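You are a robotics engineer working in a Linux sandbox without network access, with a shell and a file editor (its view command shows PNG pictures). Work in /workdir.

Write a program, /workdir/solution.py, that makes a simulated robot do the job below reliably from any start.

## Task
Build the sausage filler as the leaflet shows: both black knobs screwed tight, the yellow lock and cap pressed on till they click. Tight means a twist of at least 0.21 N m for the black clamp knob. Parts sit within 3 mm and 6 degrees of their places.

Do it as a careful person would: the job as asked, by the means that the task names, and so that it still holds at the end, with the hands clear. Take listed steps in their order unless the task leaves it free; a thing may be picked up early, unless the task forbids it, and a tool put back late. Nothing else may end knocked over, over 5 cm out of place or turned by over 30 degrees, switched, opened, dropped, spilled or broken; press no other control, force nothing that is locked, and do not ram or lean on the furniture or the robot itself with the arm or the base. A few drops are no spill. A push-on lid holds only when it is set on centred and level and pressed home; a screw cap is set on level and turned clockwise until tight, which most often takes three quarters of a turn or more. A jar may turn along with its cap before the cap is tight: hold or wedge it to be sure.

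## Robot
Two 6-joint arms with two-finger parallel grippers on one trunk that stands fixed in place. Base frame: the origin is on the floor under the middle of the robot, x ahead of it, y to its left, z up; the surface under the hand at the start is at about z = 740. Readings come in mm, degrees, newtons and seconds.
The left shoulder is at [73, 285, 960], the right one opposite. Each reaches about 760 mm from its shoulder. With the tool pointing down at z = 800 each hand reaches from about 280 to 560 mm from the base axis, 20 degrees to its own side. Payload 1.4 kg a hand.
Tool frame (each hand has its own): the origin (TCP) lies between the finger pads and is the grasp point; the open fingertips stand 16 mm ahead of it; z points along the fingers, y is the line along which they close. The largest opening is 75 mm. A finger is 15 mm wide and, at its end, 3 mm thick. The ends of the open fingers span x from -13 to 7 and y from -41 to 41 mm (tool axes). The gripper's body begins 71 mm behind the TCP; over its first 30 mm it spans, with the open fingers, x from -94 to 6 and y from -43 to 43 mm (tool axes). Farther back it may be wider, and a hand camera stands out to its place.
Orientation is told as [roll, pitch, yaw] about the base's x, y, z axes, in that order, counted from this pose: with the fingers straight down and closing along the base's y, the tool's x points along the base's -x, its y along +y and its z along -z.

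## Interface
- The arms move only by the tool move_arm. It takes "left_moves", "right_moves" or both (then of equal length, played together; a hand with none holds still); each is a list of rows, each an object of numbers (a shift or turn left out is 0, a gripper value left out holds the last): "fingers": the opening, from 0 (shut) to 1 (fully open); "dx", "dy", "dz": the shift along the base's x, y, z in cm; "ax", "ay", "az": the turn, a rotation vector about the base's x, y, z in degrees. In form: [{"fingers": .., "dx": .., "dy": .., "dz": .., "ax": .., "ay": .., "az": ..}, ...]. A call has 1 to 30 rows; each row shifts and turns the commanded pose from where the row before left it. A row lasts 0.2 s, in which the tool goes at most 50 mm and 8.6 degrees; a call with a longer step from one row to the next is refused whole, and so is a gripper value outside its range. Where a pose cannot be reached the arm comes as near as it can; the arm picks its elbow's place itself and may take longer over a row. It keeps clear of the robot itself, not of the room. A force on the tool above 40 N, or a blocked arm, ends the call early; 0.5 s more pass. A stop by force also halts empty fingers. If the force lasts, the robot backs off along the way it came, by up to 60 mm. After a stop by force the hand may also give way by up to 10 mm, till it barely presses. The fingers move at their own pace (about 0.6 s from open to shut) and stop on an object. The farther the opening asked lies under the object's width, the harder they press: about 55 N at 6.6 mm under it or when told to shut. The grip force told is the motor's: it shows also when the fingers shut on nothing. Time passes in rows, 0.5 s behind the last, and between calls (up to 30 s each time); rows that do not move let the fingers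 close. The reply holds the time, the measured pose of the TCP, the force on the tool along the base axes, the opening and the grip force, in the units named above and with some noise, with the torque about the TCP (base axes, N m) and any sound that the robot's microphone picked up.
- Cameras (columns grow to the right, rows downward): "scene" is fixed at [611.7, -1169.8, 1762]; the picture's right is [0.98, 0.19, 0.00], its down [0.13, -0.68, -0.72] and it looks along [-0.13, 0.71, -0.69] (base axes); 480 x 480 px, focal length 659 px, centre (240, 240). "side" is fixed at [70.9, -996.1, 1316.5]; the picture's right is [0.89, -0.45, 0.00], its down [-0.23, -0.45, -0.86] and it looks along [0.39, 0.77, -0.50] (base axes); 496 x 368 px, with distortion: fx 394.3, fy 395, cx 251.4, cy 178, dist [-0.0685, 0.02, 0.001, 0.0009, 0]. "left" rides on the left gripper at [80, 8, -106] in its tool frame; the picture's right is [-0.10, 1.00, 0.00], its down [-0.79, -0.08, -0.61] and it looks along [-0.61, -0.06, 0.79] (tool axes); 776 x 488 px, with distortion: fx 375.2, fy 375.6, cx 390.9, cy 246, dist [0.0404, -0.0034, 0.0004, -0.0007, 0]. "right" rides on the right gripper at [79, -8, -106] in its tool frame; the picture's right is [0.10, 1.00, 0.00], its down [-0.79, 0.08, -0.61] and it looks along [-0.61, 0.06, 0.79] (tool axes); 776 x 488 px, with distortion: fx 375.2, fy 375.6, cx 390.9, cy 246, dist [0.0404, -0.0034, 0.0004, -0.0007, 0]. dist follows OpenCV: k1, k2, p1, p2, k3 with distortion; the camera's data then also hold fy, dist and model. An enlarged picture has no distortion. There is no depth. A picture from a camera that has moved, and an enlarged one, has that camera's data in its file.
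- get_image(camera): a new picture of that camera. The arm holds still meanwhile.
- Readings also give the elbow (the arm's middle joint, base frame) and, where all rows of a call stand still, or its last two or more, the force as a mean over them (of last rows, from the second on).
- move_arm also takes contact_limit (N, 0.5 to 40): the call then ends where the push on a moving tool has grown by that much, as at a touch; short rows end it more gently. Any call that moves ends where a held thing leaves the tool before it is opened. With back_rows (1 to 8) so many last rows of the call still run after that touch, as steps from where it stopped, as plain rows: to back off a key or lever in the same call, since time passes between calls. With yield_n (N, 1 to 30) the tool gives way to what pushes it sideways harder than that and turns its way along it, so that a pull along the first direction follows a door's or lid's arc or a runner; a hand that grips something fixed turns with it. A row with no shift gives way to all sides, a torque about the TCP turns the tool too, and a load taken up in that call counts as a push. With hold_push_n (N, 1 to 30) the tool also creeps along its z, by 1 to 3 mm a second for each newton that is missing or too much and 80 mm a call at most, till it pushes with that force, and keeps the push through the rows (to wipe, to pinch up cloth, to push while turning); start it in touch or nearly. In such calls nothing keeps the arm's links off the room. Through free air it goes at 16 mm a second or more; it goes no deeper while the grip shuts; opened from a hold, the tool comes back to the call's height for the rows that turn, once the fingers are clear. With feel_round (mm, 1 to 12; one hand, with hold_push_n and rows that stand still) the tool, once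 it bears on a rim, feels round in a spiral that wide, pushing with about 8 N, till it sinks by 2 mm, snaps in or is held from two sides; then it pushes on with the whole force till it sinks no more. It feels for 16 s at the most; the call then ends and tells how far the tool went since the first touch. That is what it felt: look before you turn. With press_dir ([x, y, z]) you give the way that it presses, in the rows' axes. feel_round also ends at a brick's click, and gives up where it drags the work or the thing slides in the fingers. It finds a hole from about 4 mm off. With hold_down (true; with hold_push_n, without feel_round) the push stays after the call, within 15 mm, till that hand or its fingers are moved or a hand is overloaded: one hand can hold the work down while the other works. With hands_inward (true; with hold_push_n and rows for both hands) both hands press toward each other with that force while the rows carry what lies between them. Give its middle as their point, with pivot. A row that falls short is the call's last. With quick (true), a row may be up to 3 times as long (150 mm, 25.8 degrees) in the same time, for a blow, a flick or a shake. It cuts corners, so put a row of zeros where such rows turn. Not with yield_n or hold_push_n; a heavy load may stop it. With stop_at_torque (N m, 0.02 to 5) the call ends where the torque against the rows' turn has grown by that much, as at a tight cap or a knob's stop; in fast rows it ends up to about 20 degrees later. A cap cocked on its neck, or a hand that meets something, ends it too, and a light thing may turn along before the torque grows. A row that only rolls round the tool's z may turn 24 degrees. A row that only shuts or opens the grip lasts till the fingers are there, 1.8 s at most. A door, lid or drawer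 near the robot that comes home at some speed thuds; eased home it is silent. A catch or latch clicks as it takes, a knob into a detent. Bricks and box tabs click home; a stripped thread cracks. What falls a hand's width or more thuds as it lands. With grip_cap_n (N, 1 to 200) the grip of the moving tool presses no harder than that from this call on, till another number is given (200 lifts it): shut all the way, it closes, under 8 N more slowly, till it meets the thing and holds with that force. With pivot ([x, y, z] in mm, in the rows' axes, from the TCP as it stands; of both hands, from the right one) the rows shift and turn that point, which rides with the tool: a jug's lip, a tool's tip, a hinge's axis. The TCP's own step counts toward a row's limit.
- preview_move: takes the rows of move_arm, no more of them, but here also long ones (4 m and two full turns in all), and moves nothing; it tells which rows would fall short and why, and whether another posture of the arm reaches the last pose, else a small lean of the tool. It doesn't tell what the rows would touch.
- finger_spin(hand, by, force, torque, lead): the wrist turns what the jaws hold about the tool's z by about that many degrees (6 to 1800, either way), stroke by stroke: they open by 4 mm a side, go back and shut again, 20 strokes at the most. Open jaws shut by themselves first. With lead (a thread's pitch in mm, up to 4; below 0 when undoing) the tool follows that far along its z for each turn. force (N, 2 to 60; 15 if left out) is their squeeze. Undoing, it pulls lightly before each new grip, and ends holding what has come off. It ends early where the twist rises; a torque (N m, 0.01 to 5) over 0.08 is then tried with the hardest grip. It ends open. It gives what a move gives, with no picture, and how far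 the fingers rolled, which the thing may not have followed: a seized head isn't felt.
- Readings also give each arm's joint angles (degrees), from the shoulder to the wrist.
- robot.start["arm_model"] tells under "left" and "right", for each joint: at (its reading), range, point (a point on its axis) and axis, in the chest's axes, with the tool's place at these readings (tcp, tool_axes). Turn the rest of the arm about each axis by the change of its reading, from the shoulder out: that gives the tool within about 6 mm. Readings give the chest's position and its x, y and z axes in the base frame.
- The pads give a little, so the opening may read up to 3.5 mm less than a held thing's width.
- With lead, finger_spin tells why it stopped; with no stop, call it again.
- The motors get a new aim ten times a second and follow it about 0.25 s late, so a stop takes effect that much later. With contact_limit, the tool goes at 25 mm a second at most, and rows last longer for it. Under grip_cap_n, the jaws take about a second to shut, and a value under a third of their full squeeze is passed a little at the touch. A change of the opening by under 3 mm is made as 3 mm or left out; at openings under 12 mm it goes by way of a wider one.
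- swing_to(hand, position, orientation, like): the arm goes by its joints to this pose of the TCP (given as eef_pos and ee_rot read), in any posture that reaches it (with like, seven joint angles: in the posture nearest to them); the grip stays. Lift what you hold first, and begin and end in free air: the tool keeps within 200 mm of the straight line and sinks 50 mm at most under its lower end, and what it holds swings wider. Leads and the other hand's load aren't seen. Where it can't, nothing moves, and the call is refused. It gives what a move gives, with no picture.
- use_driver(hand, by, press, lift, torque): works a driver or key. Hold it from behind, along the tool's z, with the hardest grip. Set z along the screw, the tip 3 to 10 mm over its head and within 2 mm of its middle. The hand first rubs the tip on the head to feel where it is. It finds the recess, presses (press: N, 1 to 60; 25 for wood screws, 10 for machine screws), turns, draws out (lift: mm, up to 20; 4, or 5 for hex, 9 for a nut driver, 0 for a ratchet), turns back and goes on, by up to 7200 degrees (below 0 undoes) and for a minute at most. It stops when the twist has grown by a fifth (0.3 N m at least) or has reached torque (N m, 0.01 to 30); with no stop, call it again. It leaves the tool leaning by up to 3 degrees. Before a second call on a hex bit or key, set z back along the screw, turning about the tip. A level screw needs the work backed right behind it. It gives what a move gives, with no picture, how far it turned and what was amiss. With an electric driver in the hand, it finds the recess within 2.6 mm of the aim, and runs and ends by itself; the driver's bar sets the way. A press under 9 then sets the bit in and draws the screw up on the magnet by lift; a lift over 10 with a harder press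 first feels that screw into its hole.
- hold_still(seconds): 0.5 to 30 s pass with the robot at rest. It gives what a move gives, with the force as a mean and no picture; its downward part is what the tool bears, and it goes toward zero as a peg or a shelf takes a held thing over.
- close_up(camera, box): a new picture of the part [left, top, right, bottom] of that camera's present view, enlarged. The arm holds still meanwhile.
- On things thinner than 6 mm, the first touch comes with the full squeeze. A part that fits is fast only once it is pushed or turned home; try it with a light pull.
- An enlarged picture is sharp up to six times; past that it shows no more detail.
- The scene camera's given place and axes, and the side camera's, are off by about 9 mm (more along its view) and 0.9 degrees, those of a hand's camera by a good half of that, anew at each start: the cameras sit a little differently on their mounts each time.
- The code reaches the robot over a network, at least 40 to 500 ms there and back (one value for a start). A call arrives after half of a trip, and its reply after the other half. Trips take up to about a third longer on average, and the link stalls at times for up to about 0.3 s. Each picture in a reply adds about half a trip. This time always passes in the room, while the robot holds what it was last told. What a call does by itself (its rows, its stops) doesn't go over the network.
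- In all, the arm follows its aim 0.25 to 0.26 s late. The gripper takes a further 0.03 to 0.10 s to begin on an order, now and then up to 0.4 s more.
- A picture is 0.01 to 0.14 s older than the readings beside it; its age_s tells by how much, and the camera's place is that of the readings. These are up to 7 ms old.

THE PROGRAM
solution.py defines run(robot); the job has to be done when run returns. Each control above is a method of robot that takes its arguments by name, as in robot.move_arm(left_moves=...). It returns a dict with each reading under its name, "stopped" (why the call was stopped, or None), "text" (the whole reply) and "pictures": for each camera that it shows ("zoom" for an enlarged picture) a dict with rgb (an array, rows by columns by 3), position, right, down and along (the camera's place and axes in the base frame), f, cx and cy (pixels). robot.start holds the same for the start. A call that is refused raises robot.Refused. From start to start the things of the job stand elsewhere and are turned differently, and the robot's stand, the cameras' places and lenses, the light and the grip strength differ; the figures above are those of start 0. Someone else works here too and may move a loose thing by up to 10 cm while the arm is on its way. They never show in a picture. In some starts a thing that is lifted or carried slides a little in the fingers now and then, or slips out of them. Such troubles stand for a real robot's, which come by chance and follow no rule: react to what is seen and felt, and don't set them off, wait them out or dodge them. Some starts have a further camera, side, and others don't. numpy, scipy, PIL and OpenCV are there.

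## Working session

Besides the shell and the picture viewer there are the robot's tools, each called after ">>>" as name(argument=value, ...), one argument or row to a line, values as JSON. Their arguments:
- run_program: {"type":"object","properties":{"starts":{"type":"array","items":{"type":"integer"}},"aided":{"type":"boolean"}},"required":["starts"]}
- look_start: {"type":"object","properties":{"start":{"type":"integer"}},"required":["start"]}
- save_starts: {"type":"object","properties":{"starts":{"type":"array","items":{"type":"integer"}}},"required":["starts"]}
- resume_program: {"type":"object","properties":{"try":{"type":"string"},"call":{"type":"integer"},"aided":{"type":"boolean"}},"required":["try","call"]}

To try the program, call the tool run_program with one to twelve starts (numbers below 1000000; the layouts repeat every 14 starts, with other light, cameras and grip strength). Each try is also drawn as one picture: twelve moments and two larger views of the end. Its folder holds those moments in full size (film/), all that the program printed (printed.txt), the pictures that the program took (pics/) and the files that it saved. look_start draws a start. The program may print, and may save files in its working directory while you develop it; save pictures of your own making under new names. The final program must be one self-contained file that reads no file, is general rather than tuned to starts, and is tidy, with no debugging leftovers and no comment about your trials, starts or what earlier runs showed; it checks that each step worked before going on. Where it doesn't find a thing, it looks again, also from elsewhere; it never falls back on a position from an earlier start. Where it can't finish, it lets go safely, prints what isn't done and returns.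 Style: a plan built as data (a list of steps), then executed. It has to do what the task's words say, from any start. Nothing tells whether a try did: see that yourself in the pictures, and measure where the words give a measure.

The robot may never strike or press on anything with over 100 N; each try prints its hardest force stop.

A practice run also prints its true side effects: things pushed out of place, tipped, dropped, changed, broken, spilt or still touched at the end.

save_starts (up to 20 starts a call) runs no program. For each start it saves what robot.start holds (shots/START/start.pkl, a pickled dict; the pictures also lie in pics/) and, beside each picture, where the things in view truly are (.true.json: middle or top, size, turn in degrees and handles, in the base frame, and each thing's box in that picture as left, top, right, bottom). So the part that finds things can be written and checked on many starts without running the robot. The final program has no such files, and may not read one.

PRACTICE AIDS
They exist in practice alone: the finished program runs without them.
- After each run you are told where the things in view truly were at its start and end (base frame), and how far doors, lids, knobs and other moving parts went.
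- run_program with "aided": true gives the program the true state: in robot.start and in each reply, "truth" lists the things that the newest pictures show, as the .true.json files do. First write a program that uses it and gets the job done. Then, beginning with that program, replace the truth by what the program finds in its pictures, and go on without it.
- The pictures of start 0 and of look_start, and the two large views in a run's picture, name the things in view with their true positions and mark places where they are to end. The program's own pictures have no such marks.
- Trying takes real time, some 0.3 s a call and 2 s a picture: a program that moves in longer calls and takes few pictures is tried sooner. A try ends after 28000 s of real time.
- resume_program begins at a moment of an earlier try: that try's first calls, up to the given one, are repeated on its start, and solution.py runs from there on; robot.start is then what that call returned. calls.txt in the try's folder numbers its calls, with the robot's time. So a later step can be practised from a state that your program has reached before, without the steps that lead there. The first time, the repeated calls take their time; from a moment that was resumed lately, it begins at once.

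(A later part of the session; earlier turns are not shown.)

```bash
cd /workdir && ls -la . src dev && wc -l src/*.py
```

```text
.:
total 108
drwxr-xr-x  8 agent agent  4096 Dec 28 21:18 .
drwxr-xr-x 22 root  root   4096 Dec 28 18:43 ..
-rw-r--r--  1 agent agent    27 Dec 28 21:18 .gitignore
drwxr-xr-x  2 agent agent  4096 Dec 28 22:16 dev
-rw-r--r--  1 agent agent   581 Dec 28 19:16 mont.py
drwxr-xr-x  2 agent agent  4096 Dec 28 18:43 pics
drwxr-xr-x 44 agent agent  4096 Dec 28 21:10 runs
drwxr-xr-x 16 agent agent  4096 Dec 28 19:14 shots
-rw-r--r--  1 agent agent 54807 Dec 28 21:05 solution.py
drwxr-xr-x  2 agent agent  4096 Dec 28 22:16 src
drwxr-xr-x  3 agent agent  4096 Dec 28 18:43 start0
-rw-r--r--  1 agent agent   865 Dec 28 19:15 truth.py

dev:
total 20204
drwxr-xr-x 2 agent agent   4096 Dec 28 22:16 .
drwxr-xr-x 8 agent agent   4096 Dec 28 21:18 ..
-rw-r--r-- 1 agent agent   2705 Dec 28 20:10 basefit.py
-rw-r--r-- 1 agent agent  49835 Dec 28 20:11 cal011.pkl
-rw-r--r-- 1 agent agent   7986 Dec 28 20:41 cal012.pkl
-rw-r--r-- 1 agent agent    644 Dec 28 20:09 cams006.pkl
-rw-r--r-- 1 agent agent    608 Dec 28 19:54 cams006b.pkl
-rw-r--r-- 1 agent agent   6556 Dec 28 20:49 dims.py
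-rw-r--r-- 1 agent agent    743 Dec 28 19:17 e1.py
-rw-r--r-- 1 agent agent    577 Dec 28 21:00 e10.py
-rw-r--r-- 1 agent agent    466 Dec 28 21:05 e11.py
-rw-r--r-- 1 agent agent   1282 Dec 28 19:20 e2.py
-rw-r--r-- 1 agent agent   1069 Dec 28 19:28 e3.py
-rw-r--r-- 1 agent agent   1920 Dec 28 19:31 e4.py
-rw-r--r-- 1 agent agent   1189 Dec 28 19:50 e5.py
-rw-r--r-- 1 agent agent   2118 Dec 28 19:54 e6.py
-rw-r--r-- 1 agent agent   4088 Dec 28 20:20 e7.py
-rw-r--r-- 1 agent agent   2572 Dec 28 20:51 e8.py
-rw-r--r-- 1 agent agent   2225 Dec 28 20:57 e9.py
-rw-r--r-- 1 agent agent   1754 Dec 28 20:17 fingerfit.py
-rw-r--r-- 1 agent agent    689 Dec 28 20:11 fkerr.py
-rw-r--r-- 1 agent agent   2443 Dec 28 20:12 fkerr2.py
-rw-r--r-- 1 agent agent   1558 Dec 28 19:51 kin.py
-rw-r--r-- 1 agent agent  38017 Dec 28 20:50 layouts.pkl
-rw-r--r-- 1 agent agent   3111 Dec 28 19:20 lib0.py
-rw-r--r-- 1 agent agent   4666 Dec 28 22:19 off.py
-rw-r--r-- 1 agent agent    693 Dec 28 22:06 pick.py
-rw-r--r-- 1 agent agent 726274 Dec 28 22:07 scene0.pkl
-rw-r--r-- 1 agent agent 726277 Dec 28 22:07 scene1.pkl
-rw-r--r-- 1 agent agent 726277 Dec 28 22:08 scene10.pkl
-rw-r--r-- 1 agent agent 726280 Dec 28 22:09 scene11.pkl
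-rw-r--r-- 1 agent agent 726271 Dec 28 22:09 scene12.pkl
-rw-r--r-- 1 agent agent 726274 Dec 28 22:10 scene13.pkl
-rw-r--r-- 1 agent agent 726280 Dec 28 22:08 scene2.pkl
-rw-r--r-- 1 agent agent 726274 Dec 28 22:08 scene3.pkl
-rw-r--r-- 1 agent agent 726277 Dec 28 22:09 scene4.pkl
-rw-r--r-- 1 agent agent 726274 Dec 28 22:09 scene5.pkl
-rw-r--r-- 1 agent agent 726274 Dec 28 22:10 scene6.pkl
-rw-r--r-- 1 agent agent 726280 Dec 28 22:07 scene7.pkl
-rw-r--r-- 1 agent agent 726274 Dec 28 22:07 scene8.pkl
-rw-r--r-- 1 agent agent 726274 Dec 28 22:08 scene9.pkl
-rw-r--r-- 1 agent agent 726308 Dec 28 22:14 sceneb0.pkl
-rw-r--r-- 1 agent agent 726311 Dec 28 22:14 sceneb1.pkl
-rw-r--r-- 1 agent agent 726311 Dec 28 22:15 sceneb10.pkl
-rw-r--r-- 1 agent agent 726280 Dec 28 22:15 sceneb11.pkl
-rw-r--r-- 1 agent agent 726305 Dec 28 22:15 sceneb12.pkl
-rw-r--r-- 1 agent agent 726308 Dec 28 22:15 sceneb13.pkl
-rw-r--r-- 1 agent agent 726314 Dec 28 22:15 sceneb2.pkl
-rw-r--r-- 1 agent agent 726308 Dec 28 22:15 sceneb3.pkl
-rw-r--r-- 1 agent agent 726311 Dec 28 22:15 sceneb4.pkl
-rw-r--r-- 1 agent agent 726308 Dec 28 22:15 sceneb5.pkl
-rw-r--r-- 1 agent agent 726308 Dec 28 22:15 sceneb6.pkl
-rw-r--r-- 1 agent agent 726314 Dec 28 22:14 sceneb7.pkl
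-rw-r--r-- 1 agent agent 726308 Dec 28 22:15 sceneb8.pkl
-rw-r--r-- 1 agent agent 726308 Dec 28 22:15 sceneb9.pkl
-rw-r--r-- 1 agent agent  19957 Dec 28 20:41 sight012.pkl
-rw-r--r-- 1 agent agent    525 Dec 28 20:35 t1.py
-rw-r--r-- 1 agent agent   1120 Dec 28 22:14 t10.py
-rw-r--r-- 1 agent agent   1528 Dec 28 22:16 t11.py
-rw-r--r-- 1 agent agent   1225 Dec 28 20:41 t2.py
-rw-r--r-- 1 agent agent    753 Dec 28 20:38 t3.py
-rw-r--r-- 1 agent agent   3160 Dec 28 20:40 t4.py
-rw-r--r-- 1 agent agent    892 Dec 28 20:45 t5.py
-rw-r--r-- 1 agent agent    857 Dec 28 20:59 t6.py
-rw-r--r-- 1 agent agent   1945 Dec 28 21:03 t7.py
-rw-r--r-- 1 agent agent   1828 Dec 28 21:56 t8.py
-rw-r--r-- 1 agent agent    917 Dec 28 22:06 t9.py

src:
total 128
drwxr-xr-x 2 agent agent  4096 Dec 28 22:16 .
drwxr-xr-x 8 agent agent  4096 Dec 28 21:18 ..
-rw-r--r-- 1 agent agent  2369 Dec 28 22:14 a_geometry.py
-rw-r--r-- 1 agent agent  7281 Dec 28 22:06 b_shapes.py
-rw-r--r-- 1 agent agent 10717 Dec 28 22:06 c_parts.py
-rw-r--r-- 1 agent agent 13414 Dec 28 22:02 d_vision.py
-rw-r--r-- 1 agent agent 10044 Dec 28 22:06 e_arm.py
-rw-r--r-- 1 agent agent  4809 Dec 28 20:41 f_calibration.py
-rw-r--r-- 1 agent agent  3148 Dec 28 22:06 i_rig.py
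-rw-r--r-- 1 agent agent  4493 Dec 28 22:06 j_survey.py
-rw-r--r-- 1 agent agent 10960 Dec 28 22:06 k_scene.py
-rw-r--r-- 1 agent agent 16493 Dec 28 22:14 l_planning.py
-rw-r--r-- 1 agent agent 11790 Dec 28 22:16 m_skills.py
-rw-r--r-- 1 agent agent  1098 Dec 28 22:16 n_plan.py
   91 src/a_geometry.py
  171 src/b_shapes.py
  206 src/c_parts.py
  241 src/d_vision.py
  201 src/e_arm.py
   95 src/f_calibration.py
   66 src/i_rig.py
  103 src/j_survey.py
  226 src/k_scene.py
  322 src/l_planning.py
  237 src/m_skills.py
   29 src/n_plan.py
 1988 total
```

```bash
cd /workdir && cat src/a_geometry.py src/b_shapes.py src/c_parts.py
```

```text
"""Builds the sausage filler of the leaflet with two arms, guided by the hand cameras.

Lengths are in mm and angles in degrees. A pose is a 4 x 4 matrix.
"""
import copy
import functools
import itertools
from dataclasses import dataclass

import cv2
import numpy as np
from scipy.optimize import least_squares
from scipy.sparse.csgraph import dijkstra
from scipy.spatial.transform import Rotation

cv2.setNumThreads(1)

TABLE = 740.0
UP = np.array([0.0, 0.0, 1.0])
FINGERS_DOWN = np.diag([-1.0, 1.0, -1.0, 1.0])
CHANCE = np.random.default_rng(0)


class Failed(Exception):
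    """A step could not be done."""


# ---------------------------------------------------------------- poses

def pose(rotation=None, position=(0, 0, 0)):
    out = np.eye(4)
    if rotation is not None:
        out[:3, :3] = rotation
    out[:3, 3] = position
    return out


def shift(x=0.0, y=0.0, z=0.0):
    return pose(None, (x, y, z))


def turn(axis, angle):
    """The turn about the x, y or z axis."""
    i, j = {"x": (1, 2), "y": (2, 0), "z": (0, 1)}[axis]
    out = np.eye(4)
    out[i, i] = out[j, j] = np.cos(np.radians(angle))
    out[j, i] = np.sin(np.radians(angle))
    out[i, j] = -out[j, i]
    return out


def inverse(a):
    return pose(a[:3, :3].T, -a[:3, :3].T @ a[:3, 3])


def carry(a, points):
    return np.asarray(points, float) @ a[:3, :3].T + a[:3, 3]


def nudged(a, step):
    """Pose a after a shift and a turn about its own origin, both in the outer axes."""
    spin = cv2.Rodrigues(np.radians(np.asarray(step[3:], float)))[0]
    return pose(spin @ a[:3, :3], a[:3, 3] + step[:3])


def between(a, b):
    """The step that takes pose a to pose b."""
    spin = Rotation.from_matrix(b[:3, :3] @ a[:3, :3].T).as_rotvec(degrees=True)
    return np.r_[b[:3, 3] - a[:3, 3], spin]


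def norm(v):
    return float(np.linalg.norm(v))


def wrap(angle, period=360.0):
    return (angle + period / 2) % period - period / 2


def bearing(v):
    return float(np.degrees(np.arctan2(v[1], v[0])))


def lean(a):
    """How far the z axis of a pose is from the vertical."""
    return float(np.degrees(np.arccos(np.clip(a[2, 2], -1, 1))))


def hand_at(position, heading=0.0, tilt=0.0):
    """A tool pose with the camera looking along the heading and the fingers tilted that way."""
    return shift(*position) @ turn("z", heading) @ turn("y", -tilt) @ FINGERS_DOWN
# ---------------------------------------------------------------- solids

def spaced(low, high, step=6.5):
    return np.linspace(low, high, int(np.ceil((high - low) / step)) + 1)


class Block:
    """A convex solid: a box, with corners cut off by further planes (normal, offset)."""

    def __init__(self, low, high, cuts=()):
        self.low, self.high = np.array(low, float), np.array(high, float)
        planes = [(*n, d) for n, d in zip(np.eye(3), self.high)]
        planes += [(*-n, -d) for n, d in zip(np.eye(3), self.low)]
        planes += [np.array(cut) / norm(cut[:3]) for cut in cuts]
        planes = np.array(planes, float)
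        self.normals, self.offsets = planes[:, :3], planes[:, 3]

    def distance(self, points):
        return (points @ self.normals.T - self.offsets).max(-1)

    def skin(self, step=6.5):
        grid = np.stack(np.meshgrid(*map(spaced, self.low, self.high, [step] * 3)), -1).reshape(-1, 3)
        return grid[np.abs(self.distance(grid)) < 1e-6]

    def hides(self, eye, points):
        rate = (points - eye) @ self.normals.T
        rate[np.abs(rate) < 1e-9] = 1e-9
        t = (self.offsets - self.normals @ eye) / rate
        enter = np.where(rate < 0, t, 0).max(1)
        leave = np.where(rate > 0, t, 1).min(1)
        return (leave - enter) * np.linalg.norm(points - eye, axis=1) > 0.6


class Tube:
    """A solid or hollow cylinder along z."""

    def __init__(self, radius, bottom, top, bore=0.0, at=(0, 0)):
        self.radius, self.bore, self.at = radius, bore, np.array(at, float)
        self.low = np.r_[self.at - radius, bottom]
        self.high = np.r_[self.at + radius, top]

    def distance(self, points):
        r = np.hypot(points[..., 0] - self.at[0], points[..., 1] - self.at[1])
        side = np.maximum(r - self.radius, self.bore - r) if self.bore else r - self.radius
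        return np.maximum(side, np.maximum(self.low[2] - points[..., 2], points[..., 2] - self.high[2]))

    def skin(self):
        hoops = [(r, z) for r in spaced(self.bore, self.radius) for z in spaced(self.low[2], self.high[2])
                 if r in (self.radius, self.bore or None) or z in (self.low[2], self.high[2])]
        return np.vstack([circle(r, z, self.at, int(r) + 3)[:, :3] for r, z in hoops])

    def hides(self, eye, points):
        ray, start = points - eye, eye[:2] - self.at
        a, b = (ray[:, :2] ** 2).sum(1) + 1e-9, ray[:, :2] @ start
        rise = np.where(np.abs(ray[:, 2]) < 1e-9, 1e-9, ray[:, 2])
        ends = np.sort([(self.low[2] - eye[2]) / rise, (self.high[2] - eye[2]) / rise], 0).clip(0, 1)

        def inside(radius):
            half = np.sqrt(np.maximum(b * b - a * (start @ start - radius ** 2), 0))
            return np.maximum(np.minimum((half - b) / a, ends[1]) - np.maximum((-half - b) / a, ends[0]), 0)

        return (inside(self.radius - 0.1) - inside(self.bore + 0.1)) * np.linalg.norm(ray, axis=1) > 0.6


def line(a, b, count=None, facing=(0, 0, 0)):
    """Points on a straight edge, each with the edge's direction and the side it shows to."""
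    a, b = np.array(a, float), np.array(b, float)
    count = count or int(np.clip(norm(b - a) / 3, 4, 24))
    t = np.linspace(0.1, 0.9, count)[:, None]
    return np.c_[a + t * (b - a), np.tile(np.r_[(b - a) / norm(b - a), facing], (count, 1))]


def circle(radius, z, at=(0, 0), count=None):
    a = np.linspace(0, 2 * np.pi, count or int(np.clip(radius * 4, 24, 72)), endpoint=False)
    c, s = np.cos(a), np.sin(a)
    return np.c_[at[0] + radius * c, at[1] + radius * s, z + 0 * a, -s, c, np.zeros((len(a), 4))]


def outline(corners):
    return np.vstack([line(a, b) for a, b in zip(corners, corners[1:] + corners[:1])])


def rectangle(x, y, z):
    return outline([(x, y, z), (-x, y, z), (-x, -y, z), (x, -y, z)])


def uprights(x, y, bottom, top):
    return np.vstack([line((a, b, bottom), (a, b, top)) for a in (x, -x) for b in (y, -y)])


def slab(x, y, bottom, top):
    return Block((-x, -y, bottom), (x, y, top))


class Shape:
    """Solids, sharp edges and round walls (x, y, bottom, top, lower radius, upper radius)."""

    def __init__(self, solids, edges=(), walls=()):
        self.solids, self.walls = solids, walls
        self.edges = np.vstack(edges) if len(edges) else np.zeros((0, 9))
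        self.low = np.min([s.low for s in solids], 0)
        self.high = np.max([s.high for s in solids], 0)
        self.middle, self.reach = (self.low + self.high) / 2, norm(self.high - self.low) / 2

    def skin(self):
        points = np.vstack([s.skin() for s in self.solids])
        return np.random.default_rng(0).permutation(points[self.distance(points) > -0.5])

    def distance(self, points):
        return np.min([s.distance(points) for s in self.solids], 0)

    def hides(self, eye, points):
        return np.any([s.hides(eye, points) for s in self.solids], 0)

    def contours(self, eye):
        """The sharp edges and the outlines of the round walls as seen from the eye."""
        found = [self.edges[((eye - self.edges[:, :3]) * self.edges[:, 6:]).sum(1) >= 0]]
        for x, y, bottom, top, lower, upper in self.walls:
            away = eye[:2] - (x, y)
            slope = (upper - lower) / (top - bottom)
            ratio = (lower + slope * (eye[2] - bottom)) / max(norm(away), 1e-6)
            if abs(ratio) < 0.95:
                for a in np.arctan2(away[1], away[0]) + np.arccos(ratio) * np.array([1, -1]):
                    c, s = np.cos(a), np.sin(a)
                    found.append(line((x + lower * c, y + lower * s, bottom), (x + upper * c, y + upper * s, top)))
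        return np.vstack(found)


class Body:
    """A shape or a camera at a pose; slack is how far (mm, degrees) a fit may move it."""

    def __init__(self, shape, at, slack=None):
        self.shape, self.at, self.slack = shape, at, slack

    def distance(self, points):
        return self.shape.distance(carry(inverse(self.at), points))

    def gaps(self, points):
        """The distances of points, taken as 90 where they are plainly greater."""
        gaps = np.full(len(points), 90.0)
        corners = carry(self.at, list(itertools.product(*zip(self.shape.low, self.shape.high))))
        near = np.flatnonzero(np.abs(points[:, 0] - corners[:, 0].mean()) < np.ptp(corners[:, 0]) / 2 + 75)
        near = near[((points[near] > corners.min(0) - 75) & (points[near] < corners.max(0) + 75)).all(1)]
        if len(near):
            gaps[near] = self.distance(points[near])
        return gaps

    def hides(self, eye, points):
        back = inverse(self.at)
        return self.shape.hides(carry(back, eye), carry(back, points))

    @property
    def middle(self):
        return carry(self.at, self.shape.middle)

    @property
    def skin(self):
        return carry(self.at, self.shape.skin)


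class Group(Shape):
    """Bodies that move as one shape."""

    def __init__(self, members):
        self.solids = members
        self.middle, self.reach = members[0].middle, members[0].shape.reach + 50

    def contours(self, eye):
        found = [(body.shape.contours(carry(inverse(body.at), eye)), body.at) for body in self.solids]
        return np.vstack([np.c_[carry(at, edges[:, :3]), edges[:, 3:6] @ at[:3, :3].T] for edges, at in found])


# ---------------------------------------------------------------- the things

ROD_X, ROD_RADIUS, ROD_TOP = 72.1, 3.95, 203.0
CUP_FLOOR, CUP_TOP, SOCKET_TOP = 55.1, 67.0, 59.6
SLOT_BACK, SLOT_FRONT = -56.1, -61.8


def mirrored(side, low, high):
    xs = sorted((side * low[0], side * high[0]))
    return Block((xs[0], *low[1:]), (xs[1], *high[1:]))


def base_shape(rough=False):
    """The base about its cup's axis, the socket towards -y. The rough one has only the edges that red borders on."""
    solids = [Block((-94.3, -69.3, 5), (94.3, 59.3, 11.4)), Tube(51, 12, CUP_FLOOR), Tube(51, CUP_FLOOR, 65, 45.8),
              Tube(51, 65, CUP_TOP, 47.5), Block((-25.8, SLOT_BACK, 12), (25.8, -44, SOCKET_TOP))]
    edges = [circle(51.05, CUP_TOP), circle(47.5, CUP_TOP), circle(13.8, CUP_FLOOR, count=36),
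             line((-18.6, SLOT_BACK, SOCKET_TOP), (18.6, SLOT_BACK, SOCKET_TOP), 10)]
    walls = [(0, 0, 15, 60, 51.05, 51.05)]
    for s in (1, -1):
        solids += [mirrored(s, (18.6, -65.9, 12), (25.8, SLOT_BACK, SOCKET_TOP)),
                   mirrored(s, (12, -65.9, 12), (18.6, SLOT_FRONT, SOCKET_TOP)),
                   Tube(ROD_RADIUS, 12, ROD_TOP - 1, at=(s * ROD_X, 0)),
                   Tube(7.6, 12, 19, at=(s * ROD_X, 0)), Tube(7.6, 164, 171, at=(s * ROD_X, 0))]
        edges += [line((s * x, -65.9, 15), (s * x, -65.9, 50), 10) for x in (25.85, 11.95)]
        corners = [(11.95, -65.9), (11.95, SLOT_FRONT), (18.6, SLOT_FRONT), (18.6, SLOT_BACK)]
        edges += [line((s * a[0], a[1], SOCKET_TOP), (s * b[0], b[1], SOCKET_TOP)) for a, b in zip(corners, corners[1:])]
        edges.append(circle(2.9, ROD_TOP, (s * ROD_X, 0), 16))
        walls += [(s * ROD_X, 0, 25, 160, ROD_RADIUS, ROD_RADIUS), (s * ROD_X, 0, 175, 202, ROD_RADIUS, ROD_RADIUS)]
    corners = [(-1, -1), (1, -1), (1, 1), (-1, 1)]
    for a, b in zip(corners, corners[1:] + corners[:1]):
        inward = -np.r_[np.add(a, b), 0]
        edges += [line((94.5 * a[0], 64.5 * a[1] - 5.05, z), (94.5 * b[0], 64.5 * b[1] - 5.05, z), 24, facing)
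                  for z, facing in ((11.5, inward), (5.0, -inward))]
    return Shape(solids, edges[2:3] + edges[-8:]) if rough else Shape(solids, edges, walls)


def finger_shape():
    """One finger in the tool's axes, its pad on y = 0, as the hand's camera sees its outline."""
    outer = [(6.05, 3.09, 15), (6.4, 7.64, -11.36), (6.96, 25.3, -54.36)]
    lower = [(5.04, 0.07, 16), (-4.76, 0.07, 16), (-17.28, 0.07, 2.03), (-38.97, 1.5, -22.06)]
    edges = [line(a, b, 14) for a, b in zip(outer, outer[1:])] + [line((6.05, 0.3, 16), (6.05, 2, 16))]
    edges += [line(a, b, 10, (0, -1, 0)) for a, b in zip(lower, lower[1:])]
    return Shape([Block((0, 3, -40), (1, 4, -39))], edges)


def nozzle_shape():
    """The nozzle along z from the back of its flange; y points up."""
    edges = [circle(8.15, 90), circle(6.1, 90)] + [line((x, 17.4, 0), (x, 17.4, 4.8)) for x in (-17.7, 17.7)]
    edges += [rectangle(17.7, 17.3, z) for z in (0, 4.8)]
    solids = [slab(17.5, 17.1, 0.2, 4.6), Tube(10.4, 4.6, 22), Tube(9.2, 22, 46), Tube(8, 46, 90)]
    return Shape(solids, edges, [(0, 0, 4.8, 18, 10.55, 10.55), (0, 0, 18, 73, 10.55, 8.15), (0, 0, 73, 90, 8.15, 8.15)])


def lock_shape():
    edges = [rectangle(20, 6.45, 0), rectangle(20, 6.45, 18.05), rectangle(18, 4.45, 20.05), uprights(20, 6.45, 0, 18),
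             rectangle(17.65, 2.5, -6.05), rectangle(16.65, 1.5, -7.05), uprights(17.65, 2.5, -6, 0)]
    return Shape([slab(19.8, 6.25, 0.2, 18), slab(18, 4.45, 18, 19.9), slab(17.45, 2.3, -6.1, 0.2)], edges)


def ring_shape(radius, bore, top, bottom=0.0):
    edges = [circle(r, z) for r in (radius, bore) for z in (bottom, top)]
    walls = [(0, 0, bottom, top, radius, radius)] if top - bottom > 8 else []
    return Shape([Tube(radius - 0.1, bottom, top, bore + 0.1)], edges, walls)


def barrel_shape():
    edges = [circle(45.05, 108.9), circle(44.3, 110.1), circle(41.95, 110.1), circle(45.05, 1)]
    return Shape([Tube(44.9, 0, 109, 42.05), Tube(44.2, 109, 110, 42.05)], edges, [(0, 0, 3, 107, 45.05, 45.05)])


def piston_shape():
    solids = [Tube(41, 0, 15), Tube(12.2, 15, 24.2), Tube(6.2, 24, 153), slab(4.25, 4.25, 153, 168), Tube(3.3, 168, 178.5)]
    edges = [circle(41.1, 15), circle(41.1, 1.5), circle(12.4, 24.3, count=24), circle(2.4, 179.2, count=12),
             rectangle(4.46, 4.46, 167.9), rectangle(3.46, 3.46, 168.9), uprights(4.46, 4.46, 154, 167.9)]
    return Shape(solids, edges, [(0, 0, 27, 150, 6.65, 6.65), (0, 0, 169, 178, 3.45, 3.45)])


def bridge_shape():
    edges = [rectangle(88, 21.9, 0), rectangle(88, 21.9, 9.6), uprights(88, 21.9, 0, 9.6), circle(7.64, 9.6)]
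    return Shape([slab(87.9, 21.8, 0, 9.5)], edges + [circle(4.67, 9.6, (x, 0)) for x in (-ROD_X, ROD_X)])


def wheel_shape():
    solids = [Tube(44.3, 0, 12, 35.5), Tube(42.3, 12, 13.9, 35.5), slab(10.7, 10.7, 0, 13.7),
              slab(35.5, 3.3, 2, 7.2), slab(3.3, 35.5, 2, 7.2)]
    edges = [circle(r, z, count=48) for r, z in ((44.4, 2), (44.4, 11.9), (42.4, 14), (35.4, 14), (35.4, 0.3))]
    edges += [rectangle(10.8, 10.8, 13.8), rectangle(4.92, 4.92, 13.8)]
    for angle, y in itertools.product((0, 90, 180, 270), (-3.4, 3.4)):
        edges.append(line(*carry(turn("z", angle), [(10.8, y, 7.3), (35.4, y, 7.3)])))
    return Shape(solids, edges)


BASE, ROUGH_BASE, FINGER = base_shape(), base_shape(True), finger_shape()
SEAL_BOARD = Shape([slab(50, 50, 0, 8)] + [Block((-50, y - 3, 8), (50, y + 3, 13.8)) for y in (-25, 25)],
                   [rectangle(50, 50, 8)] + [line((-50, y, 14), (50, y, 14)) for y in (-28, -22, 22, 28)])
BRIDGE_REST = Shape([slab(75, 28, 0, 8)] + [Block((x - 3, -28, 8), (x + 3, 28, 15.8)) for x in (-48, 48)])
LEAFLET = Shape([Block((0, -210, 0), (195, 210, 265), [(-2, 0, 1, 0)])])
BLADE = Shape([Block((-60, -0.6, -11), (7.2, 9, 16.8), [(0, 1, 0.172, 6.5), (-1, 0, 0.92, 20.2)]),
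               Block((-96, -0.6, -75), (7.2, 27, -11), [(0, 1, 0.41, 3.9), (-1, 0, 0.92, 20.2)])])
PALM = Shape([Block((-96, -46, -130), (9, 46, -62))])
HOUSING = Shape([Block((-99, -49, -108), (12, 49, -66)), Block((-84, -40, -225), (-4, 40, -108)),
                 Block((-4, -16, -130), (66, 16, -96)), Block((64, -25, -132), (104, 25, -91))])
STAND = Shape([Block((120, -465, 828), (166, 465, 897))])
PAD = np.array([(6.2, -60), (6.2, 16), (-4.8, 16), (-74.7, -60)])


# ---------------------------------------------------------------- ways to hold them

@dataclass
class Grip:
    """The tool's pose on a part, the fingers' gap on it and on the way to it; a rough grip only moves it about."""
    tool: np.ndarray
    width: float
    opening: float
    cost: float = 0.0
    rough: bool = False


def pinch(point, heading, tilt, depth):
    """The tool's pose with the point in the middle of the pads and the fingertips that far below it."""
    corners = carry(hand_at((0, 0, 0), 0, tilt), np.c_[PAD[:, 0], np.zeros(4), PAD[:, 1]])
    low = int(corners[:, 2].argmin())
    level = corners[low, 2] + depth
    sides = [np.interp(level, side[:, 2], side[:, 0]) for side in (corners[low::-1], corners[low:])]
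    return shift(*point) @ turn("z", heading) @ hand_at((-np.mean(sides), 0, -level), 0, tilt)


TILTS = (-24, -12, 0, 10, 18, 26, 34, 41, 47)


def pinches(points, headings, depth, width, opening, cost=0.0, rough=False, frame=np.eye(4), tilts=TILTS):
    return [Grip(frame @ pinch(point, heading, tilt, depth), width, opening, cost + (abs(tilt - 8) / 35) ** 2, rough)
            for point, heading, tilt in itertools.product(points, headings, tilts)]


def nozzle_grips():
    grips = []
    for along, roll in itertools.product((19, 27, 36, 46), (0, -15, 15, -30, 30)):
        frame = turn("z", roll) @ turn("x", -90) @ turn("z", -90)
        grips += pinches([(along, 0, 0)], (0, 180), 8, 20, 38, abs(along - 24) / 40 + abs(roll) / 25, frame=frame)
    return grips


def lock_grips():
    lying, tilts = turn("x", -90), (-31, -26, -15, 0, 15, 28, 36, 42, 47)
    ends = pinches([(0, -11, 0)], (90, -90), 5.6, 40, 56, frame=lying, tilts=tilts)
    return ends + pinches([(0, -6.5, 0)], (0, 180), 5.6, 27, 44, 0.5, True, lying)


def bridge_grips():
    grips = pinches([(x, 0, 5) for x in (0, -15, 15)], (0,), 6.5, 44, 62)
    for skew in (14, 22, 30, 36):
        grips += pinches([(0, 0, 5)], (skew, -skew), 5, 44 / np.cos(np.radians(skew)), 75, skew / 12, True)
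    return grips


def spins(count):
    return np.array([turn("z", angle) for angle in np.arange(count) * 360 / count])


@dataclass(eq=False)
class Kind:
    """A kind of part: how it looks, how it lies on the table, which turns leave it the same, how to hold it."""
    name: str
    shape: Shape
    hue: str
    lying: np.ndarray
    yaws: np.ndarray
    symmetry: np.ndarray
    grips: list
    weight: float
    count: int = 1
    perch: float = 0.0

    @property
    def centre(self):
        return self.shape.skin.mean(0)


ROUND, FLAT = spins(24), np.eye(4)
NOZZLE = Kind("nozzle", nozzle_shape(), "white", shift(0, 42, 18.1) @ turn("x", 96.6), spins(30), spins(1),
              nozzle_grips(), 0.3)
LOCK = Kind("yellow lock", lock_shape(), "yellow", shift(0, 6.5, 6.45) @ turn("x", 90), spins(24), spins(2),
            lock_grips(), 0.1)
RING = Kind("blue ring", ring_shape(45.05, 28.05, 4), "blue", FLAT, spins(1), ROUND,
            pinches([(0, 0, 2)], (0,), 4.5, 49, 24), 0.2, perch=14)
BARREL = Kind("barrel", barrel_shape(), "white", FLAT, spins(1), ROUND,
              pinches([(0, 43.5, 101), (0, -43.5, 101)], (0,), 10, 3, 24), 2.0)
PISTON = Kind("piston", piston_shape(), "white", FLAT, spins(1), spins(4),
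              pinches([(0, 0, 128)], range(0, 90, 15), 14, 13, 40, tilts=TILTS[3:] + (54,)), 2.0)
BRIDGE = Kind("red bridge", bridge_shape(), "red", FLAT, spins(48)[:24], spins(2), bridge_grips(), 1.0,
              perch=16)
WASHER = Kind("washer", ring_shape(12, 4.45, 3.9), "white", FLAT, spins(1), ROUND,
              pinches([(0, 0, 2.2)], (0,), 2.2, 24, 38), 0.0, 2)
KNOB = Kind("black knob", ring_shape(15.05, 4.28, 16.9, 4.1), "black", FLAT, spins(1), ROUND,
            pinches([(0, 0, 10.5)], (0,), 7.5, 30, 46), 0.2, 2)
WHEEL = Kind("hand wheel", wheel_shape(), "black", FLAT, spins(24)[:6], spins(4),
             pinches([(0, 0, 11.3)], (0,), 3.6, 21.6, 36)
             + [Grip(turn("z", 45) @ grip.tool, 9, 24, grip.cost + 1.5)
                for grip in pinches([(0, 40, 8), (0, -40, 8)], (0,), 6, 9, 24)], 0.6)
CAP = Kind("yellow cap", Shape([Tube(8.9, 0, 15)], [circle(9, 0), circle(9, 15)], [(0, 0, 0, 15, 9, 9)]), "yellow",
           FLAT, spins(1), ROUND, pinches([(0, 0, 9)], (0,), 6.5, 18, 34), 0.0)
KINDS = (BRIDGE, RING, WHEEL, BARREL, PISTON, LOCK, KNOB, CAP, NOZZLE, WASHER)
```

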